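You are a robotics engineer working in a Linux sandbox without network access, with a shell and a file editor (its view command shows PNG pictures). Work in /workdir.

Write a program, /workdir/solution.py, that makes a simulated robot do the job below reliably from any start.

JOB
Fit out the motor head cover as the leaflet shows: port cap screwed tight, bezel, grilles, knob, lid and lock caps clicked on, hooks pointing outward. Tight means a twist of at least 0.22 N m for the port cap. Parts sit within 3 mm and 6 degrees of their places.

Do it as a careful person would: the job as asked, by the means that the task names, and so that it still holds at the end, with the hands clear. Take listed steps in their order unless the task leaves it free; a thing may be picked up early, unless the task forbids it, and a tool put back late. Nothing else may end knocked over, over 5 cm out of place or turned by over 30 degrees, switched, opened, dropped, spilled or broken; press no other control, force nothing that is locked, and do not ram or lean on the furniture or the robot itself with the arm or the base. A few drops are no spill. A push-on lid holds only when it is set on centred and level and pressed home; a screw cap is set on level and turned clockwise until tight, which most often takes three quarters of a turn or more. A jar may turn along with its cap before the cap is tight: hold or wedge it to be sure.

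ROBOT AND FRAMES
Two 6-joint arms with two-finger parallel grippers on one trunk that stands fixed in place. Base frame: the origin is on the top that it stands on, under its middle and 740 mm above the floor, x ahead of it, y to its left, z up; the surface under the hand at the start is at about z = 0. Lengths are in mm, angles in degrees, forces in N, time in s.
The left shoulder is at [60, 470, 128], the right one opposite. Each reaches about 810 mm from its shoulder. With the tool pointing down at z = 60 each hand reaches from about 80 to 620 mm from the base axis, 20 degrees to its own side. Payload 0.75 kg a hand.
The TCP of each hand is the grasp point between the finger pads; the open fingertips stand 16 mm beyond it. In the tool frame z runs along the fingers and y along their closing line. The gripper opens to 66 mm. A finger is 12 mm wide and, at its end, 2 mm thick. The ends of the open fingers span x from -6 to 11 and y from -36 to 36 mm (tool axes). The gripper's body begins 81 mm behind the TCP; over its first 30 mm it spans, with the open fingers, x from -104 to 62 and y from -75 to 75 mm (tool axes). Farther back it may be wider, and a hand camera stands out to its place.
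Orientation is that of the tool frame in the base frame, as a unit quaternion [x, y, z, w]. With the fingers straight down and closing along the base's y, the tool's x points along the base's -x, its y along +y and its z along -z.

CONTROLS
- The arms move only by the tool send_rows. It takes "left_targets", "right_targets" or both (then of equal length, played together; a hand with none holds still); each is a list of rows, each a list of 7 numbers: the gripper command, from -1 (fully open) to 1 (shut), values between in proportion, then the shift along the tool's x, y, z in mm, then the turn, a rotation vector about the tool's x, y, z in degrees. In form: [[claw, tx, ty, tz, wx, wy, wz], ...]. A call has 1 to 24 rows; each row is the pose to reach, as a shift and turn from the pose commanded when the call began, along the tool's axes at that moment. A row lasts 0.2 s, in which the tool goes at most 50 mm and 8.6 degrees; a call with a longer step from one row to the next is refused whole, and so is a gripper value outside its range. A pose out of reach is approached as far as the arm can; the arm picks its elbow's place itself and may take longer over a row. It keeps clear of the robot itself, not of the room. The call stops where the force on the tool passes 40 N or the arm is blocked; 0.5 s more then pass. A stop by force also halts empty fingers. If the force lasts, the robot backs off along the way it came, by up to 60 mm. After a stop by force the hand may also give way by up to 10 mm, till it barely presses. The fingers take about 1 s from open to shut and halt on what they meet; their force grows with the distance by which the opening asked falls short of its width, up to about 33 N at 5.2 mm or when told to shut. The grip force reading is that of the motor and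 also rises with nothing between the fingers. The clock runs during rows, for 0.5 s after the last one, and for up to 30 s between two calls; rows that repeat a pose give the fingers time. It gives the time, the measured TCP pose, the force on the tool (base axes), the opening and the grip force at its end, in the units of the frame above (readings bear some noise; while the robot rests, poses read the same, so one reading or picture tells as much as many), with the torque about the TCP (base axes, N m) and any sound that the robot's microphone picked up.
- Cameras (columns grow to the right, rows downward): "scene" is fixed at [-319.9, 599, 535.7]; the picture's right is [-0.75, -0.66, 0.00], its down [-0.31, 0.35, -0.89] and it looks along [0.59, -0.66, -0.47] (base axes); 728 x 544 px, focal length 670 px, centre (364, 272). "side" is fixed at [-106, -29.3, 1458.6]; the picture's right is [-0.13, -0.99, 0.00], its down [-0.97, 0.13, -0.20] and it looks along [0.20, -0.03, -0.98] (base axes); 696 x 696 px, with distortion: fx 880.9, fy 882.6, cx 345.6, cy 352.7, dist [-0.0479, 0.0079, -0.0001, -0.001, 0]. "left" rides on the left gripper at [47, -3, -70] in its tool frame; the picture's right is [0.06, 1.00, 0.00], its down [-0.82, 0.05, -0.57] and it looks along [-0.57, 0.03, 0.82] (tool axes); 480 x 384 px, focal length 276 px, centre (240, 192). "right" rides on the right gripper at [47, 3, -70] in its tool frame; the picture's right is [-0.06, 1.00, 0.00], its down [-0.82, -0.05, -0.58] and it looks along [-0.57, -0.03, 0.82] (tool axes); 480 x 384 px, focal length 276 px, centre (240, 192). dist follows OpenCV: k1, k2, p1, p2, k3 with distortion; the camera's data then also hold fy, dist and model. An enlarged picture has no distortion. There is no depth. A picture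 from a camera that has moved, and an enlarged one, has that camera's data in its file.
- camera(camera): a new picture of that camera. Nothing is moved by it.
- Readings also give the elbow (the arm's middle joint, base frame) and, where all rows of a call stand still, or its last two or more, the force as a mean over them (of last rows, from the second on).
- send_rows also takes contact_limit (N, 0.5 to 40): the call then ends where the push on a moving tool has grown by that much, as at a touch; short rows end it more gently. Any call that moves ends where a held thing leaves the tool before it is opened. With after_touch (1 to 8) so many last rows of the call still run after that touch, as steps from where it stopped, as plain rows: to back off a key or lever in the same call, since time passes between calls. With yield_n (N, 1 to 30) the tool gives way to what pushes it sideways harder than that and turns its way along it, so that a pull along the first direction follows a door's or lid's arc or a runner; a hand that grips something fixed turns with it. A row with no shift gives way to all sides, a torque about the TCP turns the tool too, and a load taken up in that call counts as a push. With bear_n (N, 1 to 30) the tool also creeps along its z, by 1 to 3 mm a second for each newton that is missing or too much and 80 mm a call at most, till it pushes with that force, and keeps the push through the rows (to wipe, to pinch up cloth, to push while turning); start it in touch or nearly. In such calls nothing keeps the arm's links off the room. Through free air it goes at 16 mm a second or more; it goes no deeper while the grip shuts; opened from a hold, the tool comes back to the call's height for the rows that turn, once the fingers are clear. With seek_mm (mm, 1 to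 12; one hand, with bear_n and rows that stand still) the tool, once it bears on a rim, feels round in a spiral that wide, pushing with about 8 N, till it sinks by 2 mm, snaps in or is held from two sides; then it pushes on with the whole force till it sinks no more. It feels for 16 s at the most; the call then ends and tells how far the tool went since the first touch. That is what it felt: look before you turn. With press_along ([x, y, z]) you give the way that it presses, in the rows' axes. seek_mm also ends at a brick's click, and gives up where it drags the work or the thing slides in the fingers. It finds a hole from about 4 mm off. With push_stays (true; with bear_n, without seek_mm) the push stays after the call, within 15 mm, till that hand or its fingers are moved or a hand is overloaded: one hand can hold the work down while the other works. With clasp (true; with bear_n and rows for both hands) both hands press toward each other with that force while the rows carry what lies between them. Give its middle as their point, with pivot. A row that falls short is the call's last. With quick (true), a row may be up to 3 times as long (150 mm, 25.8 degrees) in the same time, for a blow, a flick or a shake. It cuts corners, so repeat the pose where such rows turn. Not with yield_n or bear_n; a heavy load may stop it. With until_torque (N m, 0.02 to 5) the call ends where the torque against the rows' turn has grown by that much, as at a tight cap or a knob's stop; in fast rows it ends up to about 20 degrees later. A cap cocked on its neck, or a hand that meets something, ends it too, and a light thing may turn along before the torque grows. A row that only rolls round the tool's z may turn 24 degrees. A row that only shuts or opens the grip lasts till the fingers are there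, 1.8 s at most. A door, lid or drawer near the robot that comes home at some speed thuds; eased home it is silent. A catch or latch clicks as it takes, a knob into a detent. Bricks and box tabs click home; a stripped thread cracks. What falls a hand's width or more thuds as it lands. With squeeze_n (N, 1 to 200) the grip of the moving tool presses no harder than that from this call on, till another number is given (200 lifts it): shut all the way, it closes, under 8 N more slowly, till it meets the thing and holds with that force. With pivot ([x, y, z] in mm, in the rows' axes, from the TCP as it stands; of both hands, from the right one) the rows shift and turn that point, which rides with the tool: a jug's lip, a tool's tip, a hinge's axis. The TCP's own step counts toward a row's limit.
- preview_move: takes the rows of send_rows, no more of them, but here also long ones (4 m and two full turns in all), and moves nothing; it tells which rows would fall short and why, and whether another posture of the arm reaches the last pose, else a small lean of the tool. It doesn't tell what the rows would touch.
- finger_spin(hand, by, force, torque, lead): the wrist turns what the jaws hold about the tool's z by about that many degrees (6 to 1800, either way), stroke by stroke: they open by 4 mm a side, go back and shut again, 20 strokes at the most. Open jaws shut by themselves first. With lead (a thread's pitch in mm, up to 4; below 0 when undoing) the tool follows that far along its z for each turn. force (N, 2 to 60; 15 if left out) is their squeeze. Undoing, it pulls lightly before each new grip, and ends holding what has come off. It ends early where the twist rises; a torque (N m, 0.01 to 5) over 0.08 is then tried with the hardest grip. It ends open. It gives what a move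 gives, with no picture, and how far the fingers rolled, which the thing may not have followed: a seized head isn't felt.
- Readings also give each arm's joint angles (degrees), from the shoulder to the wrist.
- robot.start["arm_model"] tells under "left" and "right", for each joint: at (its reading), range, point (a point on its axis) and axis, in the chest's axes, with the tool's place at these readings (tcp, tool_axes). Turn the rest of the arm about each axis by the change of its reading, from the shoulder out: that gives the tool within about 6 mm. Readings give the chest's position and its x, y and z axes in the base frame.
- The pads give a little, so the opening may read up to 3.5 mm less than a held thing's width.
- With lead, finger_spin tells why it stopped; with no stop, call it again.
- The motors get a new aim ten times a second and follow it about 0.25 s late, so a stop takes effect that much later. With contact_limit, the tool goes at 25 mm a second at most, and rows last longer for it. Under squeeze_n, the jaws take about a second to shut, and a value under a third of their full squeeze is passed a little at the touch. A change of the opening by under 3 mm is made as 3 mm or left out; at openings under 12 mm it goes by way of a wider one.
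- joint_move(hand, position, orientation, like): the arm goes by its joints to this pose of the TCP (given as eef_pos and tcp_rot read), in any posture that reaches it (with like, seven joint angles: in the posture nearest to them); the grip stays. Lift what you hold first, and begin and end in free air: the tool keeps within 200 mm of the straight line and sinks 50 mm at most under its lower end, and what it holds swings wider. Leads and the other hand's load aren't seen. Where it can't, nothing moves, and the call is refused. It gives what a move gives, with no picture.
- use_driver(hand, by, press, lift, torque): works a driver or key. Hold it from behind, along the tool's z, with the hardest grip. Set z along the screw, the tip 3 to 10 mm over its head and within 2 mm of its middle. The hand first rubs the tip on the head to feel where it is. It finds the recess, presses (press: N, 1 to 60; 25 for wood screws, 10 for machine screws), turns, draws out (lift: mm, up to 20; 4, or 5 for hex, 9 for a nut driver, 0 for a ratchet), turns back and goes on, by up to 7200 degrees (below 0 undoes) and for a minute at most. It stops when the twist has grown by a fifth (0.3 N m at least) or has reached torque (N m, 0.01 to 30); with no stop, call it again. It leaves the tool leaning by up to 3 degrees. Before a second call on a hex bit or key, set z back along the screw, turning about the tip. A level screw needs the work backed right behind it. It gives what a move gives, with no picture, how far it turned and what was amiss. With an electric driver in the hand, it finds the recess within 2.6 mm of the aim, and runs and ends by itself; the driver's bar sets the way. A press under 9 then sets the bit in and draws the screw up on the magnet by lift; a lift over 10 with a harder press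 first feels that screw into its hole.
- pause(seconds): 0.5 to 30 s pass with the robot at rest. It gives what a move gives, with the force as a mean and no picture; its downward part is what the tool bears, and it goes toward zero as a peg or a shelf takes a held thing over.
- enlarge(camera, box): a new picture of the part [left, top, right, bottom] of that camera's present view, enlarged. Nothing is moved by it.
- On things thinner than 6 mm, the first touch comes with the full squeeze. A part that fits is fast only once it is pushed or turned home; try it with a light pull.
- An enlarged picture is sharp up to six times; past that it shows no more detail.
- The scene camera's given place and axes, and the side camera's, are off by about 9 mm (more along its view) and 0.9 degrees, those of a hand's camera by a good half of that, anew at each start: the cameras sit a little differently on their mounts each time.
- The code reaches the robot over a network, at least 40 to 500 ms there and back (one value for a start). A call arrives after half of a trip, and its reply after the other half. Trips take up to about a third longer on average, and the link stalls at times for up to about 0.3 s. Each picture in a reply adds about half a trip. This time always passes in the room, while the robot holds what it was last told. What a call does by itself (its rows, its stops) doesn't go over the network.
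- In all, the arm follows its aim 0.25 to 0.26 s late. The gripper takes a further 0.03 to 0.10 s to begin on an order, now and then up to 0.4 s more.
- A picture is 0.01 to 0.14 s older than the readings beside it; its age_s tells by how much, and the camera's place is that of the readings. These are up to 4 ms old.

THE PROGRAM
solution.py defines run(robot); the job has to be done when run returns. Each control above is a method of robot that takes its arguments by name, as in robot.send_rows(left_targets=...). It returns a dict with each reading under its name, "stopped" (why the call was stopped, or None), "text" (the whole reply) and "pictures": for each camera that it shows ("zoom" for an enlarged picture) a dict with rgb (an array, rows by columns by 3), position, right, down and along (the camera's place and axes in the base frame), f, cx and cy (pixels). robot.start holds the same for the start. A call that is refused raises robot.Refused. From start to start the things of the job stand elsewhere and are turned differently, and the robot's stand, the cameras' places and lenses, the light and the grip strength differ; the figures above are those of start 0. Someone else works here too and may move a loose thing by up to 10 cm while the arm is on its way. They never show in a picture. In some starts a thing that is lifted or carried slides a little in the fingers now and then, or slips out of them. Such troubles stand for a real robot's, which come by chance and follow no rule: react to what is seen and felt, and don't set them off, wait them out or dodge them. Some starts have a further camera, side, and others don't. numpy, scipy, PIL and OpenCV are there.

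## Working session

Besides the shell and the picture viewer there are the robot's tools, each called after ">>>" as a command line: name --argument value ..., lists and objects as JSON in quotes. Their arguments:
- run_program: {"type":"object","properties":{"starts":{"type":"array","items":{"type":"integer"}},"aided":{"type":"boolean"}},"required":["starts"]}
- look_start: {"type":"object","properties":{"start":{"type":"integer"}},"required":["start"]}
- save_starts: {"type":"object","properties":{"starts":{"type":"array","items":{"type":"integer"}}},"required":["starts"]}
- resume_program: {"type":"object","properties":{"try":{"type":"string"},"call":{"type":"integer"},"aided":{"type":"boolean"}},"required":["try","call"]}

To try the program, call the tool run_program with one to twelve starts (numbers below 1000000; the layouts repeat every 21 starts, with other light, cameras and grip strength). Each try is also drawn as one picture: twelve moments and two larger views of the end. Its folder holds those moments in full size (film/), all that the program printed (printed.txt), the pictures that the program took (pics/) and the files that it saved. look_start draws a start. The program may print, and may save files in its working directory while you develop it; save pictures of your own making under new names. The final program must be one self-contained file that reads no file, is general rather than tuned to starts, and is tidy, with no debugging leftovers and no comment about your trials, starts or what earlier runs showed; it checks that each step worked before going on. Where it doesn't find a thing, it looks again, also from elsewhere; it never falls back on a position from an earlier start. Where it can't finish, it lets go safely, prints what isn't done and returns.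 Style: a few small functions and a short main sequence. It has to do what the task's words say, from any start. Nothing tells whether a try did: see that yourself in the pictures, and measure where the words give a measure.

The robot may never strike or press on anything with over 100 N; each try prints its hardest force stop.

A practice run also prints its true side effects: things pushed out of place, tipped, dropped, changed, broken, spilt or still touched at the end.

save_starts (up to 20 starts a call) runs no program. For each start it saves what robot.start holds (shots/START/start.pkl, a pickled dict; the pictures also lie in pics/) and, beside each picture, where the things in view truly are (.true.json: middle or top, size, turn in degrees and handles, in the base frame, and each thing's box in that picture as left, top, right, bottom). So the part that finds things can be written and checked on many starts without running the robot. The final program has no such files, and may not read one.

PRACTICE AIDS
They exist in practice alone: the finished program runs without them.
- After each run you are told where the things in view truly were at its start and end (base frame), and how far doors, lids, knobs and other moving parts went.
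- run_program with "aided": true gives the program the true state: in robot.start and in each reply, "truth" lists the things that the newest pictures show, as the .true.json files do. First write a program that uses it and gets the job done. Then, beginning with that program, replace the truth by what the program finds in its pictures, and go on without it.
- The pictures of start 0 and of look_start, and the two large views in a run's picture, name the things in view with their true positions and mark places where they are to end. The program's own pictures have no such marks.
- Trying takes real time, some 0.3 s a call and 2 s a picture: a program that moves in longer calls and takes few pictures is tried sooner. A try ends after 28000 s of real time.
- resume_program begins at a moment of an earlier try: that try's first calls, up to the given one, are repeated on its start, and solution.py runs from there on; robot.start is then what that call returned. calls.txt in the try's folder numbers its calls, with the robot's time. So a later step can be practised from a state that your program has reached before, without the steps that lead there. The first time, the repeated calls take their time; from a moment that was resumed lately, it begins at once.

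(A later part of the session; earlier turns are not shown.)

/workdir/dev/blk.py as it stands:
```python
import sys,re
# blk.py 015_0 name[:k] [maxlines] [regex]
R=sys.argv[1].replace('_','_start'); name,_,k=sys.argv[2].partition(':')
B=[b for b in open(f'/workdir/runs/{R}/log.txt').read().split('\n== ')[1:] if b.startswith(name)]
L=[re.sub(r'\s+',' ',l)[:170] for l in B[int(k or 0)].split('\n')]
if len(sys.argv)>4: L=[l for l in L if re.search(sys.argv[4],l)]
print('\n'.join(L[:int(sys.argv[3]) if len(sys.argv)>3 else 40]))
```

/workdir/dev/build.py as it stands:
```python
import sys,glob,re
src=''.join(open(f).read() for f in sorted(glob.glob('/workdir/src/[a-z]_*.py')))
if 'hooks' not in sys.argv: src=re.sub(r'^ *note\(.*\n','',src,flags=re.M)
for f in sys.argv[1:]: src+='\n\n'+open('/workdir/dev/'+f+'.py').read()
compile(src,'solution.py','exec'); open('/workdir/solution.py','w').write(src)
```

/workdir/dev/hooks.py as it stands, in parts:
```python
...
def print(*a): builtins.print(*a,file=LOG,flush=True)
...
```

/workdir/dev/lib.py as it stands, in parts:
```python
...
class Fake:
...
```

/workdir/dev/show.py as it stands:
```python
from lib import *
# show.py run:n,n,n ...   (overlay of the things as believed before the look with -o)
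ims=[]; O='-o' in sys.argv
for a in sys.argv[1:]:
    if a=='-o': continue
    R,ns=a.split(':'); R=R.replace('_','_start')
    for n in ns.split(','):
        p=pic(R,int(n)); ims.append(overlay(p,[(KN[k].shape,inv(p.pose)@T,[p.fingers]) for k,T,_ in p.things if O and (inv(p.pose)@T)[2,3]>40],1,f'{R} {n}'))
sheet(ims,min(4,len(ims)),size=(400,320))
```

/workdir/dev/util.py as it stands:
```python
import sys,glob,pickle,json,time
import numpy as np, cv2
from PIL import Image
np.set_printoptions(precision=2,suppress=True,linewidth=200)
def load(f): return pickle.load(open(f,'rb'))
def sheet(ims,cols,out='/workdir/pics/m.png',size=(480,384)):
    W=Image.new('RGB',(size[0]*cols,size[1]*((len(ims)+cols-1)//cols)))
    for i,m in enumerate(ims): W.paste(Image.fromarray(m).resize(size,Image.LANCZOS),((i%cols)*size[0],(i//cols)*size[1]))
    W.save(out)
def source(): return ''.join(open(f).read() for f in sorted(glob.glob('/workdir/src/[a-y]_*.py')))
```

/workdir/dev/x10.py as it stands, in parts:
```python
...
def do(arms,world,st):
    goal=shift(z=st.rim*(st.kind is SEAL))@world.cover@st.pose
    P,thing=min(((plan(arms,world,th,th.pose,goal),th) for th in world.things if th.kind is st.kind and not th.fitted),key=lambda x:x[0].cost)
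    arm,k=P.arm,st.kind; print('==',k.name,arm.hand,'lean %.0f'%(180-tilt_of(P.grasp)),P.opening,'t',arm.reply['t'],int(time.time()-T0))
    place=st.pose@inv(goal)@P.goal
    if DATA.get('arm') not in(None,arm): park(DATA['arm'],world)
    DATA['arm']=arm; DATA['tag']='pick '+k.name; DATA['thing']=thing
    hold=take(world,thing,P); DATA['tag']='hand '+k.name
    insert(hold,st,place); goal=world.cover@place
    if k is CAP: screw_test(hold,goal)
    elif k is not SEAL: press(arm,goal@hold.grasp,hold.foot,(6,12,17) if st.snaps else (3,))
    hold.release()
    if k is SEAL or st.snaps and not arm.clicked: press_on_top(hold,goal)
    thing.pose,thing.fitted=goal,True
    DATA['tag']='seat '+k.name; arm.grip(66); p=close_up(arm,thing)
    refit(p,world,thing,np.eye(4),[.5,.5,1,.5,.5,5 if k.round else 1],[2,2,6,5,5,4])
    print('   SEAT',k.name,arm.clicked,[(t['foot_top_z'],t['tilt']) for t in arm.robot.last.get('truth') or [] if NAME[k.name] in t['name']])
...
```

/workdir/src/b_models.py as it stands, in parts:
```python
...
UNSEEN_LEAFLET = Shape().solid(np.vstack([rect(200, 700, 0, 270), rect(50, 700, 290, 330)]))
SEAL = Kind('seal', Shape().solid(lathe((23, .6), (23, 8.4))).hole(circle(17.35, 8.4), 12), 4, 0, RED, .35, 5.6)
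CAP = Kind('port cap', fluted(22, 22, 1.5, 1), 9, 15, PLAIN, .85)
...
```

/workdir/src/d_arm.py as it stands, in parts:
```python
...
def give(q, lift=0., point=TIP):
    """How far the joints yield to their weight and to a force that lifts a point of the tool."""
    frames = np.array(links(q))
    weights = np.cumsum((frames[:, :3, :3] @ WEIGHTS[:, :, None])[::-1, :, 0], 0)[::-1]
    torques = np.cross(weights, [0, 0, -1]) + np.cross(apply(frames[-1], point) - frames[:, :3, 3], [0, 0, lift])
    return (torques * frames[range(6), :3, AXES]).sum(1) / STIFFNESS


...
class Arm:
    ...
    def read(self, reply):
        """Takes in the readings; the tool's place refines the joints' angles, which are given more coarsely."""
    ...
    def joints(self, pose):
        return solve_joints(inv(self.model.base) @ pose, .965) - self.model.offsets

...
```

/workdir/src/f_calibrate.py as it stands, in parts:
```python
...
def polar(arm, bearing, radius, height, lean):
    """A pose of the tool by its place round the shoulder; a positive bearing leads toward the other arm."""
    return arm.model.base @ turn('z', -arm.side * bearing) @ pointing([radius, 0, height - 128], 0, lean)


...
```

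```bash
cd /workdir && for s in 0 3 16; do sed 's/  */ /g' runs/020_start$s/log.txt; done
```

```text
left
200 poise [ 0.22 -0.23 0.45 0.13] sink [-0.4 0.02] [-0.36 0.03] [ 0.96 -0.48 -1.16] slack [-0.03 0.02]
200 poise [ 0.5 -0.02 0.46 -0.08] sink [-0.4 0.11] [-0.56 -0.01] [-0.77 -0.09 -2. ] slack [0.01 0.03]
350 poise [-0.08 -0. 0.31 -0.04] sink [-0.02 0. ] [-0.02 0.04] [ 0.28 -0.42 0.11] slack [ 0.01 -0.02]
350 poise [-0.04 -0.04 0.49 -0.28] sink [-0.08 0.03] [-0.22 -0. ] [-0.49 0.03 -1.35] slack [-0.09 0.07]
480 poise [-0.04 0.08 0.52 -0.07] sink [ 0.14 -0. ] [ 0.08 -0. ] [ 0.31 -0.8 0.7 ] slack [-0.02 0.03]
480 poise [0.15 0.25 0.03 0.2 ] sink [0.24 0.03] [0.12 0.01] [0.3 0.47 1.07] slack [-0.01 0.02]
550 poise [ 0. 0.4 -1.15 0.6 ] sink [0.1 0.06] [0.01 0.07] [-0.37 0.24 0.46] slack [0.02 0.08]
550 poise [ 0.01 -0. 0.35 0. ] sink [-0.06 0.09] [ 0.34 -0.08] [-0.03 -0.01 2.87] slack [-0.04 0.09]
 [51] send_rows {'stopped': 'stopped in row 4 (left hand): the force on the tool passed its limit at 48 N (the readings are from after the stop); the commanded pose is now the measured one', 'stopped in row 4 (left hand)': 'the force on the tool passed its limit at 48 N (the readings are from after the stop); the commanded pose is now the measured one'}
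left
200 poise [ 0.23 -0.1 0.19 0.32] sink [-0.35 -0.01] [-0.09 -0. ] [-0.13 0.08 -0.31] slack [-0.02 0.01]
200 poise [0.11 0.01 0.39 0.11] sink [-0.46 -0.04] [-0.56 0.02] [ 0.21 0.05 -1.87] slack [-0.09 0.03]
350 poise [ 0. -0.01 0.43 0.1 ] sink [-0.01 -0.02] [-0.1 -0. ] [ 0.55 -0.23 -0.61] slack [-0.03 0.01]
350 poise [-0.01 -0.02 0.63 -0.05] sink [-0. -0.02] [ 0.13 -0. ] [ 0.86 -0.43 0.79] slack [-0.01 -0.01]
480 poise [ 0.03 -0.25 0.32 0.13] sink [-0.05 0.02] [-0.01 -0. ] [-0.23 -0.26 -0.12] slack [-0.02 0.01]
480 poise [ 0.1 -0.29 0.45 0.32] sink [ 0.02 -0.06] [0.15 0.02] [1.74 0.31 1.34] slack [0.02 0.01]
550 poise [ 0.07 -0.26 0.9 -0.21] sink [-0.3 0.53] [ 0.08 -0.03] [-0.22 0.1 0.6 ] slack [ 0.02 -0.45]
550 poise [ 0.08 0.02 -0.76 0.59] sink [ 0.1 -0.13] [0.33 0.03] [1.84 0.28 3.29] slack [ 0. -0.01]
630 poise [ 0.07 -0.04 -0.89 0.96] sink [ 0.16 -0.12] [ 0.02 -0.04] [-0.03 0.07 -0.04] slack [-0.02 0.11]
630 poise [ 0.01 -0.2 -0.38 0.66] sink [ 0.24 -0.32] [ 0.06 -0. ] [0.37 0.47 0.86] slack [-0.04 0.52]
right
200 poise [-0.03 0.19 0.42 0.05] sink [-0.34 -0.06] [-0.26 0.01] [ 0.46 0.41 -0.87] slack [-0.15 0.03]
200 poise [-0.12 0.26 0.44 -0.09] sink [-0.23 -0.02] [-0.24 -0.01] [-0.43 0.15 -0.85] slack [-0.03 0.06]
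350 poise [-0.15 -0.11 0.42 0.14] sink [-0.04 -0.06] [0.08 0.05] [ 1.2 -0.02 0.69] slack [ 0.02 -0. ]
350 poise [0.14 0.04 0.45 0.13] sink [ 0.1 -0.04] [0.03 0.03] [ 0.87 -0.52 0.3 ] slack [ 0.03 -0.02]
480 poise [ 0.14 0.27 0.16 -0.1 ] sink [0.23 0. ] [ 0.32 -0. ] [ 1.38 -0.37 2.65] slack [-0.03 0. ]
480 poise [-0.02 0.04 0.44 -0. ] sink [0.29 0.08] [0.26 0. ] [ 0.73 -0.58 2.18] slack [0.01 0.07]
550 poise [ 0.09 -0.47 0.55 -0. ] sink [0.19 0.21] [-0.23 0.42] [0.4 0.37 0.01] slack [0.03 0.75]
550 poise [ 0.03 -0.24 0.23 0.25] sink [0.3 0.32] [ 0.63 -0.23] [ 1.82 -0.13 4.83] slack [-0.16 0.34]
630 poise [ 0.1 -0.45 0.77 -0.27] sink [0.14 0.26] [ 0.19 -0.03] [ 0.44 -0.1 2.04] slack [-0.03 0.16]
630 poise [-0.04 -0.21 0.72 0.17] sink [0.18 0.07] [-0.17 0.39] [-0.07 0.35 0.12] slack [-0.02 0.4 ]
left
200 poise [-0.13 0.1 0.13 0.19] sink [-0.22 -0. ] [-0.25 -0.05] [ 0.46 0.15 -1.12] slack [-0.11 -0. ]
200 poise [0.38 0.06 0.3 0. ] sink [-0.23 -0.01] [-0.09 -0.04] [ 0.4 0.19 -0.51] slack [-0.09 0. ]
350 poise [0.17 0.03 0.23 0.01] sink [ 0.01 -0.04] [0.11 0. ] [ 0.5 -0.01 0.66] slack [-0.04 0.02]
350 poise [0.08 0.03 0.36 0.01] sink [ 0.08 -0.03] [0.01 0.03] [ 0.42 -0.03 0.17] slack [-0.01 0.03]
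480 poise [ 0.16 0.02 0.4 -0.01] sink [ 0.32 -0.02] [0.02 0.07] [ 0.01 -0.22 0.57] slack [0. 0.13]
480 poise [ 0.06 0.18 0.02 -0.32] sink [0.01 0.06] [0.04 0.03] [0.2 0.53 0.45] slack [-0.02 0.06]
550 poise [ 0.06 -0.34 0.94 -0.75] sink [-0.17 0.48] [0.04 0.02] [-0.19 0.35 0.49] slack [-0.24 2.29]
550 poise [ 0.07 -0.56 0.22 0.04] sink [0.03 0.5 ] [-0.07 0.42] [ 0.19 -0.09 1.47] slack [0.02 0.16]
630 poise [-0. -0.17 0.48 -0.38] sink [ 0.3 -0.01] [ 0.06 -0.02] [-0.53 -0.61 0.31] slack [0.01 0.01]
630 poise [-0.04 0.02 0.49 -0.17] sink [0.04 0.22] [0.27 0.08] [0.04 0.99 3.42] slack [ 0.01 -0. ]
right
200 poise [-0.12 0.24 0.25 -0.14] sink [ 0.11 -0.06] [-0.04 0.02] [ 0.65 0.42 -0.05] slack [-0.01 -0.01]
200 poise [-0.34 -0.01 0.18 -0.17] sink [-0.16 0.02] [-0.24 0. ] [-0.81 -0.37 -0.81] slack [0. 0.02]
350 poise [ 0.02 0.1 0.3 -0.25] sink [ 0.16 -0.02] [-0.06 -0.02] [-0.13 0.02 -0.43] slack [-0.02 0.02]
350 poise [-0. 0.25 -0.04 -0.11] sink [0.06 0. ] [ 0.26 -0.04] [ 0.39 -0.79 1.41] slack [-0.02 0.03]
480 poise [ 0.05 0.06 -0.14 0.14] sink [ 0.26 -0.03] [ 0.51 -0.12] [ 1.24 -0.31 3.68] slack [-0.09 -0.01]
480 poise [-0.03 -0.05 0.24 0.13] sink [ 0.17 -0.03] [-0.02 0.01] [-1.06 -0.2 -0.13] slack [-0.02 0.22]
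550 poise [ 0.11 0.01 0.09 -0.18] sink [0.07 0.2 ] [-0.16 0.12] [ 0.08 -0.89 -0.95] slack [0.04 0.06]
550 poise [ 0.13 -0.13 -0.32 -0.02] sink [ 0.11 -0.04] [ 0.4 -0.23] [ 0.85 -0.84 2.69] slack [-0.05 0.19]
630 poise [ 0.18 -0. 0.25 0.15] sink [0.08 0. ] [0.22 0.03] [0.29 0.63 2.62] slack [-0. 0.45]
630 poise [ 0.05 -0.02 -0.29 0.02] sink [ 0.48 -0.27] [ 0.18 -0.01] [-0.15 0.76 1.83] slack [0. 0.21]
```

```bash
cd /workdir/dev && cat > /tmp/a.py <<'E'
from lib import *
a=Arm(Fake(0),'left')
for r,l in((200,0),(350,0),(480,0),(550,0),(550,10),(630,25),(630,30)):
    q=a.joints(polar(a,-5,r,100,l)); print(r,q,give(q))
E
PYTHONPATH=. python3 /tmp/a.py
```

```text
Traceback (most recent call last):
  File "/tmp/a.py", line 1, in <module>
    from lib import *
  File "/workdir/dev/lib.py", line 1, in <module>
    from util import *
  File "/workdir/dev/util.py", line 2, in <module>
    import numpy as np, cv2
ModuleNotFoundError: No module named 'cv2'
```

```bash
cd /workdir/dev && echo $PYTHONPATH; cp /tmp/a.py ta.py && python3 ta.py
```

```text
200 [  5.   -25.65 136.89   0.    68.77  -0.  ] [ 0.    0.42  0.54 -0.    0.08 -0.  ]
350 [  5.     2.76 108.55   0.    68.69  -0.  ] [ 0.    0.85  0.54  0.    0.08 -0.  ]
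480 [ 5.   26.75 73.46  0.   79.8  -0.  ] [ 0.    1.19  0.57 -0.    0.08  0.  ]
550 [ 5.   44.94 41.66  0.   93.4  -0.  ] [ 0.    1.36  0.57 -0.    0.08 -0.  ]
550 [ 5.   34.08 61.6  -0.   74.32  0.  ] [0.   1.29 0.59 0.   0.14 0.  ]
630 [ 5.   41.21 52.03  0.   61.75 -0.  ] [ 0.    1.38  0.62 -0.    0.22  0.  ]
630 [ 5.   37.01 61.16  0.   51.82 -0.  ] [ 0.    1.35  0.62 -0.    0.24  0.  ]
```

```bash
cd /workdir/dev && sed -i 's/shift(z=seat.rim \* (seat.kind is SEAL)) @ world.cover/shift(z=seat.inside) @ world.cover/' ../src/j_job.py && sed -i 's/shift(z=st.rim\*(st.kind is SEAL))/shift(z=st.inside)/' t23.py && sed -i 's/hole(circle(17.35, 8.4), 12), 4,/hole(circle(17.35, 8.4), 12), 4.3,/' ../src/b_models.py && (python3 t23.py 0 3 6 & python3 t23.py 14 16 18; wait) && python3 build.py hooks full
```

```text
14 sea:R0/8 por:R0/5 fil:R10/16 fil:R25/116>(-15,0)R0/4 gri:R0/6 gri:R10/15 red:R10/14 gre:L5/7 len:R10/7 con:R10/8 out:L20/35 bez:L15/15 kno:L15/15 lid:L25/30 han:L20/29 loc:R0/2 loc:R0/4 hoo:R5/9 hoo:R0/10 12s
16 sea:R20/34 por:R10/12 fil:R15/13 fil:R0/4 gri:R15/19 gri:R0/9 red:L0/3 gre:L0/5 len:L5/4 con:L10/10 out:L15/16 bez:L5/9 kno:L10/6 lid:L15/17 han:L15/21 loc:R10/10 loc:R0/5 hoo:R20/24 hoo:R0/9 3s
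18 sea:R20/45>(-195,-75)L10/12 por:R0/45>(-210,-120)L10/12 fil:L25/30 fil:R10/8 gri:L25/39 gri:R5/11 red:L0/5 gre:L0/3 len:L0/3 con:L20/24 out:L0/7 bez:L0/6 kno:L0/1 lid:L5/2 han:L0/7 loc:R0/44>(-210,0)L0/4 loc:R0/2 hoo:R0/66>(-210,-75)L0/4 hoo:R0/7 31s
0 sea:R10/19 por:R0/6 fil:R10/18 fil:R20/16 gri:R0/8 gri:R10/28 red:L25/42 gre:L5/6 len:L10/8 con:L15/16 out:L20/33 bez:L15/15 kno:L15/14 lid:L25/30 han:L20/28 loc:R0/2 loc:R0/4 hoo:R5/8 hoo:R0/10 14s
3 sea:R20/39 por:R0/47>(-195,-105)L10/11 fil:L30/39 fil:R10/9 gri:R0/56>(-195,-120)L0/5 gri:R10/14 red:L0/3 gre:L0/5 len:L0/2 con:L0/5 out:L0/5 bez:L0/7 kno:L0/1 lid:L0/7 han:L0/8 loc:R0/44>(-195,-45)L0/3 loc:R0/4 hoo:R0/69>(-225,0)L0/4 hoo:R15/15 32s
6 sea:R10/21 por:R10/11 fil:R10/16 fil:R10/15 gri:R10/18 gri:R0/8 red:L0/2 gre:L0/6 len:L5/4 con:L10/12 out:L15/21 bez:L5/9 kno:L10/6 lid:L15/16 han:L15/20 loc:R10/9 loc:R0/4 hoo:R20/24 hoo:R0/10 3s
```

```bash
cd /workdir; tail -3 solution.py
```

```text
    try: _run(Spy(robot))
    except Exception: print('CRASH',traceback.format_exc()[-900:]); raise
    print('real',int(time.time()-T0),'cpu',int(time.process_time()))
```

>>> run_program --starts '[2,3,4,5,14,16]' --aided true

```text
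start 2: the program ran to its end; ended at 784 s after 547 calls; force stops 0; side effects: none; picture: runs/021_start2/film.png
truly, at the start (base frame, mm): red rocker switch middle [119.0, 150.0, 14.0], turned -120.0 degrees; green rocker switch middle [29.0, 141.0, 14.0], turned -91.0 degrees; pilot lens middle [184.0, 129.0, 12.0], turned -61.0 degrees; speed controller middle [37.0, 189.0, 16.0], turned -72.0 degrees; tool outlet middle [33.0, 269.0, 15.0], turned -81.0 degrees; port seal middle [10.0, -332.0, 5.0], turned -126.0 degrees; cover handle middle [362.0, 227.0, 30.0], turned -82.0 degrees; exhaust filter middle [37.0, -146.0, 10.0], turned -103.0 degrees; cord hook middle [452.0, -176.0, 21.0], turned 66.0 degrees; exhaust filter middle [93.0, -323.0, 10.0], turned -123.0 degrees; cord hook middle [345.0, -280.0, 21.0], turned -119.0 degrees; switch bezel middle [282.0, 254.0, 11.0], turned -87.0 degrees; speed knob middle [101.0, 239.0, 8.0], turned -118.0 degrees; outlet lid middle [198.0, 314.0, 7.0], turned -96.0 degrees; port cap middle [269.0, -484.0, 11.0], turned -62.0 degrees; exhaust grille middle [222.0, -283.0, 12.0], turned -85.0 degrees
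truly, at the end (base frame, mm): red rocker switch middle [119.0, 150.0, 14.0], turned -120.0 degrees; green rocker switch middle [29.0, 141.0, 14.0], turned -91.0 degrees; pilot lens middle [184.0, 129.0, 12.0], turned -61.0 degrees; speed controller middle [37.0, 189.0, 16.0], turned -72.0 degrees; tool outlet middle [33.0, 269.0, 15.0], turned -81.0 degrees; port seal middle [339.0, -51.0, 61.0], turned -123.0 degrees; cover handle middle [362.0, 227.0, 30.0], turned -82.0 degrees; exhaust filter middle [292.0, 12.0, 66.0], turned -90.0 degrees; cord hook middle [452.0, -176.0, 21.0], turned 66.0 degrees; exhaust filter middle [291.0, -113.0, 66.0], turned -90.0 degrees; cord hook middle [345.0, -280.0, 21.0], turned -119.0 degrees; switch bezel middle [282.0, 254.0, 11.0], turned -87.0 degrees; speed knob middle [101.0, 239.0, 8.0], turned -118.0 degrees; outlet lid middle [198.0, 314.0, 7.0], turned -96.0 degrees; port cap middle [339.0, -51.0, 76.0], turned 9.0 degrees; exhaust grille middle [234.0, 174.0, 23.0], turned 0.0 degrees

start 3: the program ran to its end; ended at 1065 s after 676 calls; force stops 2, the hardest at 41 N; side effects: none; picture: runs/021_start3/film.png
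truly, at the start (base frame, mm): red rocker switch middle [224.0, 254.0, 14.0], turned -68.0 degrees; green rocker switch middle [334.0, 241.0, 14.0], turned -83.0 degrees; pilot lens middle [278.0, 264.0, 12.0], turned -69.0 degrees; speed controller middle [135.0, 265.0, 16.0], turned -119.0 degrees; tool outlet middle [362.0, 484.0, 15.0], turned -127.0 degrees; port seal middle [173.0, -348.0, 5.0], turned -57.0 degrees; cover handle middle [467.0, 392.0, 30.0], turned -104.0 degrees; exhaust filter middle [163.0, -190.0, 10.0], turned -100.0 degrees; cord hook middle [460.0, -214.0, 21.0], turned 104.0 degrees; exhaust filter middle [232.0, -220.0, 10.0], turned -107.0 degrees; cord hook middle [568.0, -246.0, 21.0], turned -98.0 degrees; switch bezel middle [371.0, 360.0, 11.0], turned -92.0 degrees; speed knob middle [246.0, 338.0, 8.0], turned -85.0 degrees; outlet lid middle [190.0, 342.0, 7.0], turned -73.0 degrees; port cap middle [328.0, -359.0, 11.0], turned -93.0 degrees; exhaust grille middle [309.0, -188.0, 12.0], turned -94.0 degrees
truly, at the end (base frame, mm): red rocker switch middle [269.0, 114.0, 70.0], turned -90.0 degrees; green rocker switch middle [268.0, 86.0, 70.0], turned -90.0 degrees; pilot lens middle [268.0, 62.0, 68.0], turned -164.0 degrees; speed controller middle [135.0, 265.0, 16.0], turned -119.0 degrees; tool outlet middle [362.0, 484.0, 15.0], turned -127.0 degrees; port seal middle [441.0, 50.0, 60.0], turned 107.0 degrees; cover handle middle [467.0, 392.0, 30.0], turned -104.0 degrees; exhaust filter middle [392.0, 112.0, 66.0], turned -90.0 degrees; cord hook middle [460.0, -214.0, 21.0], turned 104.0 degrees; exhaust filter middle [392.0, -12.0, 66.0], turned -90.0 degrees; cord hook middle [568.0, -246.0, 21.0],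 turned -98.0 degrees; switch bezel middle [371.0, 360.0, 11.0], turned -92.0 degrees; speed knob middle [246.0, 338.0, 8.0], turned -85.0 degrees; outlet lid middle [190.0, 342.0, 7.0], turned -73.0 degrees; port cap middle [441.0, 50.0, 76.0], turned -21.0 degrees; exhaust grille middle [393.0, 112.0, 68.0], turned -90.0 degrees

start 4: the program ran to its end; ended at 434 s after 224 calls; force stops 3, the hardest at 44 N; side effects: none; picture: runs/021_start4/film.png
truly, at the start (base frame, mm): red rocker switch middle [112.0, 133.0, 14.0], turned -121.0 degrees; green rocker switch middle [154.0, 285.0, 14.0], turned -83.0 degrees; pilot lens middle [157.0, 185.0, 12.0], turned -98.0 degrees; speed controller middle [104.0, 271.0, 16.0], turned -67.0 degrees; tool outlet middle [288.0, 502.0, 15.0], turned -89.0 degrees; port seal middle [130.0, -267.0, 5.0], turned -50.0 degrees; cover handle middle [478.0, 387.0, 30.0], turned -90.0 degrees; exhaust filter middle [248.0, -154.0, 10.0], turned -67.0 degrees; cord hook middle [527.0, -123.0, 21.0], turned 58.0 degrees; exhaust filter middle [156.0, -164.0, 10.0], turned -103.0 degrees; cord hook middle [486.0, -248.0, 21.0], turned -87.0 degrees; switch bezel middle [370.0, 375.0, 11.0], turned -93.0 degrees; speed knob middle [346.0, 243.0, 8.0], turned -86.0 degrees; outlet lid middle [212.0, 415.0, 7.0], turned -102.0 degrees; port cap middle [464.0, -356.0, 11.0], turned -63.0 degrees; exhaust grille middle [320.0, -174.0, 12.0], turned -84.0 degrees
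truly, at the end (base frame, mm): red rocker switch middle [112.0, 133.0, 14.0], turned -121.0 degrees; green rocker switch middle [154.0, 285.0, 14.0], turned -83.0 degrees; pilot lens middle [157.0, 185.0, 12.0], turned -98.0 degrees; speed controller middle [104.0, 271.0, 16.0], turned -67.0 degrees; tool outlet middle [288.0, 502.0, 15.0], turned -89.0 degrees; port seal middle [441.0, 54.0, 72.0], turned -51.0 degrees; cover handle middle [478.0, 387.0, 30.0], turned -90.0 degrees; exhaust filter middle [248.0, -154.0, 10.0], turned -67.0 degrees; cord hook middle [527.0, -123.0, 21.0], turned 58.0 degrees; exhaust filter middle [156.0, -164.0, 10.0], turned -103.0 degrees; cord hook middle [486.0, -248.0, 21.0], turned -87.0 degrees; switch bezel middle [370.0, 375.0, 11.0], turned -93.0 degrees; speed knob middle [346.0, 243.0, 8.0], turned -86.0 degrees; outlet lid middle [212.0, 415.0, 7.0], turned -102.0 degrees; port cap middle [464.0, -356.0, 11.0], turned -63.0 degrees; exhaust grille middle [320.0, -174.0, 12.0], turned -84.0 degrees

start 5: the program ran to its end; ended at 1119 s after 644 calls; force stops 0; side effects: none; picture: runs/021_start5/film.png
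truly, at the start (base frame, mm): red rocker switch middle [179.0, 195.0, 14.0], turned -115.0 degrees; green rocker switch middle [99.0, 90.0, 14.0], turned -100.0 degrees; pilot lens middle [305.0, 195.0, 12.0], turned -74.0 degrees; speed controller middle [125.0, 209.0, 16.0], turned -91.0 degrees; tool outlet middle [149.0, 265.0, 15.0], turned -108.0 degrees; port seal middle [230.0, -455.0, 5.0], turned -71.0 degrees; cover handle middle [524.0, 196.0, 30.0], turned -88.0 degrees; exhaust filter middle [248.0, -251.0, 10.0], turned -111.0 degrees; cord hook middle [456.0, -242.0, 21.0], turned 92.0 degrees; exhaust filter middle [115.0, -256.0, 10.0], turned -53.0 degrees; cord hook middle [383.0, -424.0, 21.0], turned -95.0 degrees; switch bezel middle [458.0, 240.0, 11.0], turned -93.0 degrees; speed knob middle [218.0, 252.0, 8.0], turned -84.0 degrees; outlet lid middle [382.0, 238.0, 7.0], turned -70.0 degrees; port cap middle [398.0, -495.0, 11.0], turned -75.0 degrees; exhaust grille middle [325.0, -290.0, 12.0], turned -87.0 degrees
truly, at the end (base frame, mm): red rocker switch middle [268.0, 12.0, 70.0], turned -91.0 degrees; green rocker switch middle [267.0, -16.0, 70.0], turned -91.0 degrees; pilot lens middle [267.0, -39.0, 68.0], turned -136.0 degrees; speed controller middle [125.0, 209.0, 16.0], turned -91.0 degrees; tool outlet middle [149.0, 265.0, 15.0], turned -108.0 degrees; port seal middle [439.0, -52.0, 60.0], turned 78.0 degrees; cover handle middle [524.0, 196.0, 30.0], turned -88.0 degrees; exhaust filter middle [390.0, -114.0, 66.0], turned -91.0 degrees; cord hook middle [456.0, -242.0, 21.0], turned 92.0 degrees; exhaust filter middle [391.0, 10.0, 66.0], turned 89.0 degrees; cord hook middle [383.0, -424.0, 21.0], turned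 -95.0 degrees; switch bezel middle [458.0, 240.0, 11.0], turned -93.0 degrees; speed knob middle [218.0, 252.0, 8.0], turned -84.0 degrees; outlet lid middle [382.0, 238.0, 7.0], turned -70.0 degrees; port cap middle [439.0, -52.0, 76.0], turned -37.0 degrees; exhaust grille middle [391.0, 10.0, 68.0], turned -90.0 degrees

start 14: the program ran to its end; ended at 234 s after 137 calls; force stops 1, the hardest at 42 N; side effects: none; picture: runs/021_start14/film.png
truly, at the start (base frame, mm): red rocker switch middle [91.0, 42.0, 14.0], turned -80.0 degrees; green rocker switch middle [143.0, 194.0, 14.0], turned -99.0 degrees; pilot lens middle [179.0, 113.0, 12.0], turned -98.0 degrees; speed controller middle [123.0, 113.0, 16.0], turned -112.0 degrees; tool outlet middle [191.0, 312.0, 15.0], turned -63.0 degrees; port seal middle [258.0, -554.0, 5.0], turned -105.0 degrees; cover handle middle [428.0, 202.0, 30.0], turned -90.0 degrees; exhaust filter middle [136.0, -317.0, 10.0], turned -65.0 degrees; cord hook middle [408.0, -324.0, 21.0], turned 97.0 degrees; exhaust filter middle [190.0, -421.0, 10.0], turned -88.0 degrees; cord hook middle [386.0, -439.0, 21.0], turned -62.0 degrees; switch bezel middle [336.0, 184.0, 11.0], turned -91.0 degrees; speed knob middle [195.0, 178.0, 8.0], turned -65.0 degrees; outlet lid middle [267.0, 230.0, 7.0], turned -83.0 degrees; port cap middle [373.0, -529.0, 11.0], turned -109.0 degrees; exhaust grille middle [261.0, -352.0, 12.0], turned -87.0 degrees
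truly, at the end (base frame, mm): red rocker switch middle [91.0, 42.0, 14.0], turned -80.0 degrees; green rocker switch middle [143.0, 194.0, 14.0], turned -99.0 degrees; pilot lens middle [179.0, 113.0, 12.0], turned -98.0 degrees; speed controller middle [123.0, 113.0, 16.0], turned -112.0 degrees; tool outlet middle [191.0, 312.0, 15.0], turned -63.0 degrees; port seal middle [390.0, -100.0, 72.0], turned -27.0 degrees; cover handle middle [428.0, 202.0, 30.0], turned -90.0 degrees; exhaust filter middle [136.0, -317.0, 10.0], turned -65.0 degrees; cord hook middle [408.0, -324.0, 21.0], turned 97.0 degrees; exhaust filter middle [190.0, -421.0, 10.0], turned -88.0 degrees; cord hook middle [386.0, -439.0, 21.0], turned -62.0 degrees; switch bezel middle [336.0, 184.0, 11.0], turned -91.0 degrees; speed knob middle [195.0, 178.0, 8.0], turned -65.0 degrees; outlet lid middle [267.0, 230.0, 7.0], turned -83.0 degrees; port cap middle [373.0, -529.0, 11.0], turned -109.0 degrees; exhaust grille middle [261.0, -352.0, 12.0], turned -87.0 degrees

start 16: the program ran to its end; ended at 836 s after 615 calls; force stops 0; side effects: none; picture: runs/021_start16/film.png
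truly, at the start (base frame, mm): red rocker switch middle [239.0, 179.0, 14.0], turned -84.0 degrees; green rocker switch middle [226.0, 229.0, 14.0], turned -104.0 degrees; pilot lens middle [252.0, 127.0, 12.0], turned -79.0 degrees; speed controller middle [136.0, 276.0, 16.0], turned -100.0 degrees; tool outlet middle [160.0, 212.0, 15.0], turned -74.0 degrees; port seal middle [115.0, -346.0, 5.0], turned -76.0 degrees; cover handle middle [446.0, 250.0, 30.0], turned -98.0 degrees; exhaust filter middle [160.0, -261.0, 10.0], turned -104.0 degrees; cord hook middle [447.0, -240.0, 21.0], turned 90.0 degrees; exhaust filter middle [237.0, -304.0, 10.0], turned -121.0 degrees; cord hook middle [437.0, -370.0, 21.0], turned -79.0 degrees; switch bezel middle [371.0, 237.0, 11.0], turned -87.0 degrees; speed knob middle [295.0, 232.0, 8.0], turned -76.0 degrees; outlet lid middle [282.0, 296.0, 7.0], turned -90.0 degrees; port cap middle [388.0, -444.0, 11.0], turned -93.0 degrees; exhaust grille middle [325.0, -285.0, 12.0], turned -88.0 degrees
truly, at the end (base frame, mm): red rocker switch middle [268.0, 11.0, 70.0], turned -91.0 degrees; green rocker switch middle [267.0, -17.0, 70.0], turned -91.0 degrees; pilot lens middle [267.0, -40.0, 68.0], turned -126.0 degrees; speed controller middle [136.0, 276.0, 16.0], turned -100.0 degrees; tool outlet middle [160.0, 212.0, 15.0], turned -74.0 degrees; port seal middle [439.0, -54.0, 61.0], turned 56.0 degrees; cover handle middle [446.0, 250.0, 30.0], turned -98.0 degrees; exhaust filter middle [392.0, 9.0, 66.0], turned -91.0 degrees; cord hook middle [447.0, -240.0, 21.0], turned 90.0 degrees; exhaust filter middle [389.0, -116.0, 66.0], turned -91.0 degrees; cord hook middle [437.0, -370.0, 21.0], turned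 -79.0 degrees; switch bezel middle [371.0, 237.0, 11.0], turned -87.0 degrees; speed knob middle [295.0, 232.0, 8.0], turned -76.0 degrees; outlet lid middle [282.0, 296.0, 7.0], turned -90.0 degrees; port cap middle [439.0, -54.0, 76.0], turned -49.0 degrees; exhaust grille middle [392.0, 9.0, 68.0], turned -91.0 degrees
```

```bash
cd /workdir && cat > dev/sm.py <<'E'
import sys,re,glob,collections
# per step: lean / number of lowerings / max stir radius / press force at click / T = pressed on top
for f in sorted(glob.glob(f'/workdir/runs/{sys.argv[1]}*/log.txt'.replace('_','_start'))):
    out=[]; s=open(f).read()
    for b in s.split('\n== ')[1:]:
        name=b[:3]; n=b.count('poise'); r=max([float(x) for x in re.findall(r'stir ([\d.]+)',b)]+[0]); F=re.findall(r'press (\d+)',b)
        out.append(name+('>' if 'RELAY' in b else ':'+(f'{n}x' if n!=1 else '')+(f'{r:.0f}' if r else '')+(f'/{F[-1] if F else 0}N' if 'snap' in b else ''))+'T'*b.count('touch')+'!'*b.count('TROUBLE'))
    print(f.split('/')[3][9:],*out,*re.findall(r'real \d+ cpu \d+',s))
    print('    ',dict(collections.Counter(x[:70] for x in re.findall(r'(?:TROUBLE|CRASH) (.*)',s))),dict(collections.Counter(x for x in re.findall(r"'heard': '([^']*)'",s) if x!='snap')) or '')
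E
python3 dev/sm.py 021; python3 dev/blk.py 021_14 seal 40 | tail -28; python3 dev/blk.py 021_16 contr 6
```

```text
14 sea:TT!!!!!! real 301 cpu 133
     {'the seal is not seated': 1, 'no seal can be reached': 5} 
16 sea:1T por: fil:1 fil: gri:/17N gri:/17N red: gre: len:1TT! len:TT! len:TT! len:TT! len:TT! len:1TT! real 879 cpu 36
     {'the lens is not seated': 6} 
2 sea:T por: fil: fil: gri:4x4! gri:4x4! gri:0x! gri:/17N gri:0x! gri:0x! gri:0x! gri>! gri>! gri>! real 881 cpu 48
     {'the grille does not go in': 2, 'the grille is not where it was': 7} 
3 sea:T por> por: fil: fil: gri> gri:/17N gri:/17N red: gre: len:TT! len:TT! len:3x4TT! len:4TT! len:1TT! len:TT! real 1071 cpu 51
     {'the lens is not seated': 6} 
4 sea:0x! sea:TT! sea>! sea:TT!!! real 396 cpu 65
     {'the seal is not where it was': 1, 'the seal is not seated': 2, 'stopped in row 10 (left hand): the force on the tool passed its limit ': 1, 'no seal can be reached': 2} 
5 sea:T por: fil:0x! fil: fil: gri:1/17N gri:/12N red:1 gre: len:TT! len:TT! len:4TT! len:3TT! len:1TT! len:TT! real 1112 cpu 38
     {'the filter is not where it was': 1, 'the lens is not seated': 6} 
 stir 0.0 [ 0.09 -0.23 17.74 0.01 0.48 0.01]
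 [115] refit 0.58 [-0.37 0.23 0.44 0.39 0.05 -0.22]
 [115] refit 0.28 [ 1.17 -2.5 -1.71 1.5 0.75 -0.4 ]
 SEAT seal False [-0.25 -0.09 18.38 0.39 0.53 -0.22]
 touch [-0.62 -0.62 18.58] 38.1
 press 2 [ 0.92 0.28 13.82] [-2.4, -2.3, 19.3]
 press 8 [ 0.95 0.32 13.58] [-1.2, -1.9, 27.2]
 press 14 [ 0.62 0.44 13.27] [0.0, -0.7, 35.2]
 [125] refit 0.58 [-0.61 0.26 -5.41 6.98 10.27 -0.39]
 [125] refit 0.30 [ 1.23 -1.8 -2.71 0.57 -0.02 -0.79]
 SEAT seal False [-0.91 0.21 12.97 7.39 10.79 -0.61]
 touch [ 0.28 -0.21 13.8 ] 38.1
 press 8 [ 0.34 -0.06 13.15] [-2.3, -1.9, 30.1]
 press 15 [ 0.25 -0.15 12.65] [-3.8, -3.7, 33.5]
 [131] send_rows {'stopped': 'stopped in row 2 (right hand): the force on the tool passed its limit at 42 N (the readings are from after the stop); the commanded pose is 
 [136] refit 0.59 [ 0.24 -0.13 -1.12 -0.81 -1.34 0.28]
 [136] refit 0.18 [-0.28 -0.73 -0.79 0.08 -0.34 3.05]
 SEAT seal False [-0.89 0.22 11.83 6.59 9.43 -0.34]
TROUBLE the seal is not seated
TROUBLE no seal can be reached
TROUBLE no seal can be reached
TROUBLE no seal can be reached
TROUBLE no seal can be reached
TROUBLE no seal can be reached
Stopped: no seal can be reached
Not fitted: seal, port cap, filter, filter, grille, grille, red switch, green switch, lens, controller, outlet, bezel, knob, lid, handle, lock cap, lock cap, hook, hook
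real 301 cpu 133
Traceback (most recent call last):
  File "/workdir/dev/blk.py", line 5, in <module>
    L=[re.sub(r'\s+',' ',l)[:170] for l in B[int(k or 0)].split('\n')]
                                           ~^^^^^^^^^^^^^
IndexError: list index out of range
```

```bash
cd /workdir && python3 dev/blk.py 021_16 lens 32; python3 dev/blk.py 021_2 grille 22;  python3 dev/blk.py 021_2 grille:2 8; python3 dev/blk.py 021_4 seal:1 30 'stir|SEAT|touch|press'; grep -h -A3 touch runs/021_start{16,2,3,5}/log.txt | awk 'NR<0'; for s in 16 2 3 5; do python3 dev/blk.py 021_$s seal 5 'SEAT|touch|press'; done
```

```text
lens left lean 5 open 34 cost 4 509
 [342] track 0.67 [ 1.56 0.17 -0.53 0.16 0.01 -0. ] z -0.6
 [344] track 0.67 [-0.45 0.76 2.46 0.41 0.33 -0. ] z 1.8
 down [-0.46 -0.21 -0.16] [-0.33 0.46 -0.14]
 opening 10.6 11.898103355532852
 [348] refit 0.67 [-0.27 -0.65 0.52 -0.04 0.18 -0.07]
 [351] refit 0.63 [-0.2 -0.01 0.27 -0.03 0.08 -0. ]
 [351] refit 0.66 [-0.37 -0.03 0.55 -0.04 -0. 0.08]
 [352] cover 0.43 n=313 [ 0.13 -1.05 0.23] [-1.33 -1.91 -0.78]
 poise [ 0.45 0.65 0.69 -0.28 -0.38 -0.05]
 stir 0.0 [ 0.54 -0.57 11.2 -0.27 0.13 0.02]
 stir 0.9 [ 0.44 -0.62 11.22 -0.05 -0.18 0.03]
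 stir 0.0 [-0.54 0.9 5.98 0.36 0.42 0.3 ]
 stir 0.0 [-0.45 1.02 2.55 0.21 0.19 0.25]
 press 3 [0.19 0.77 2.33] [2.0, -0.8, 12.6]
 [363] refit 0.76 [-0.48 0.39 1.36 0.71 0.51 1. ]
 [363] refit 0.76 [-0.51 0.87 3.4 0.38 0.22 -0.52]
 SEAT lens False [-0.51 0.87 3.4 0.38 0.22 -0.52]
 touch [-0.61 0.81 0.63] 7.0
 press 2 [-0.68 0.75 -0.35] [4.9, -9.9, 1.1]
 press 8 [-0.45 0.17 -0.68] [1.4, -3.8, 15.0]
 press 14 [-0.33 0.28 -0.67] [0.4, -0.6, 20.9]
 [373] refit 0.81 [-0.25 -0.14 0.53 -0.47 -0.3 -1.27]
 [373] refit 0.80 [-0.67 0.59 3.63 -0.21 -0.15 -1.8 ]
 SEAT lens False [-0.67 0.59 3.63 -0.21 -0.15 -1.8 ]
 touch [ 0.17 -1. 3.33] 6.8
 press 8 [ 0.04 -0.28 -0.55] [0.6, -5.1, 15.2]
 press 15 [ 0.07 -0.24 -0.58] [1.3, -6.5, 22.3]
 press 20 [ 0.03 -0.25 -0.6 ] [0.8, -1.9, 27.2]
 press 24 [ 0.13 -0.15 -0.69] [0.8, -4.5, 32.3]
 press 27 [ 0.17 -0.14 -0.69] [2.4, -4.0, 33.5]
 press 30 [ 0.17 -0.14 -0.78] [-0.2, -2.5, 36.5]
grille right lean 0 open 66 cost 7 352
 [242] track 0.35 [-10.7 13.93 -0.02 0.01 -0.02 -2.47] z -0.1
 [244] track 0.34 [ 0.09 -0.06 -0.29 0.02 0.01 0.06] z -0.4
 down [ 1.08 -0.02 1.31] [-0.24 0.18 0.05]
 opening 49.1 49.8
 [248] refit 0.31 [-0.07 -0.58 -0.05 -0.08 0.09 -0.12]
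 [251] refit 0.28 [ 0.12 -0.02 -0.03 -0.01 -0.01 -0.05]
 [251] refit 0.28 [ 1.28 -0.04 -0.21 0.19 0.37 -0.13]
 [252] cover 0.56 n=149 [ 0.04 1.54 -0.33] [-0.76 -0.02 -0.16]
 poise [-0.24 -0.08 0.84 0.7 -0.4 -0.06]
 stir 0.0 [ 0.24 1.37 19.81 0.99 -0.4 0.19]
 stir 0.9 [ 0.97 2.55 19.68 0.33 -0.1 -0.03]
 stir 1.8 [ 0.03 0.59 19.72 -0.14 0.03 -0.09]
 stir 2.7 [-0.1 0.34 19.68 -0.03 0.26 -0.21]
 stir 3.6 [ 0.73 0.09 19.65 0.07 0.44 0.4 ]
 stir 4.5 [ 1.94 1.08 19.64 0.42 0.07 -0.98]
 [261] refit 0.30 [ 0.01 0.02 0.01 -0.01 0.01 -0.01]
 [261] refit 0.31 [ 1. -0. 0.05 -0.08 -0.06 -0.04]
 [262] cover 0.61 n=156 [-0.21 -0.21 0.12] [-0.97 -0.23 -0.05]
 poise [-0.11 -0.53 0.84 0.77 -0.41 -0.11]
 stir 0.0 [ 0.84 1.23 19.7 1.24 -0.55 0.14]
 stir 0.9 [ 0.35 0.47 19.67 0.37 -0.14 0.14]
grille left lean 10 open 66 cost 14 652
 [357] track 0.25 [-0.58 2.5 2.01 -0.09 0.03 -1.12] z 2.0
TROUBLE the grille is not where it was
 stir 0.0 [ 0.01 1.09 18.04 0.02 0.24 0.12]
 SEAT seal False [-0.03 0.53 18.4 -1.46 1.39 -1.18]
 touch [-0.15 0.47 18.43] 38.4
 press 2 [ 0.81 1.68 17.31] [4.8, 5.3, 10.4]
 press 8 [ 1.46 2.72 13.52] [2.2, 2.1, 21.9]
 press 14 [ 1.46 2.83 13.22] [-4.2, -4.4, 23.0]
 SEAT seal False [ 0.49 0.5 14.11 -15.97 7.25 -1.55]
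 touch [ 0.29 1.74 14.64] 37.8
 press 8 [ 0.81 2.06 13.65] [1.4, 0.7, 22.9]
 press 15 [ 0.78 2.1 13.44] [-1.4, -2.3, 28.5]
 press 20 [ 0.82 2.14 13.2 ] [-1.4, -1.1, 33.6]
 press 24 [ 0.83 2.1 13.1 ] [-9.7, -10.7, 33.4]
 SEAT seal False [ 0.5 0.24 13.91 -16.07 7.24 -1.62]
 SEAT seal False [ 0.45 -0.21 18.57 -0.95 2.41 1.22]
 touch [-0.19 -0.03 19.68] 38.1
 press 2 [-0.36 0.37 9.12] [0.3, 3.7, 14.5]
 press 8 [-1.12 0.05 0.71] [2.2, 2.0, 12.8]
 press 14 [-1.13 0.03 0.6 ] [0.9, 1.5, 20.5]
 SEAT seal False [-0.94 0.18 18.68 0.23 1.24 0.47]
 touch [ 0.41 0.3 19.16] 38.2
 press 2 [0.84 0.78 7.07] [0.5, 1.7, 11.5]
 press 8 [0.41 0.07 0.52] [-0.2, -0.4, 14.1]
 press 14 [0.48 0.03 0.43] [-2.5, -2.9, 21.7]
 SEAT seal False [-0.38 -0.54 17.07 0.89 1.25 1.9 ]
 touch [ 0.43 -0.18 18.4 ] 37.9
 press 2 [ 0.12 -0.21 10.21] [-5.2, -9.5, 6.1]
 press 8 [-0.01 -0.52 5.6 ] [-5.3, -7.9, 12.6]
 press 14 [-0.28 -0.52 4.51] [4.5, 6.4, 23.4]
 SEAT seal False [ 0.05 0.69 18.52 0.5 0.45 0.2 ]
 touch [ 0.31 0. 18.15] 37.4
 press 2 [ 0.26 -0.11 17.85] [3.9, 4.5, 13.4]
 press 8 [0.21 0.18 5.06] [1.3, 1.4, 16.4]
 press 14 [ 0.03 -0.29 -0.24] [4.9, 4.3, 21.4]
```

```bash
cd /workdir/dev && python3 show.py -o 021_14:115,125 021_2:242,248,252,357 021_16:344,363
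```

```text
(no output)
```

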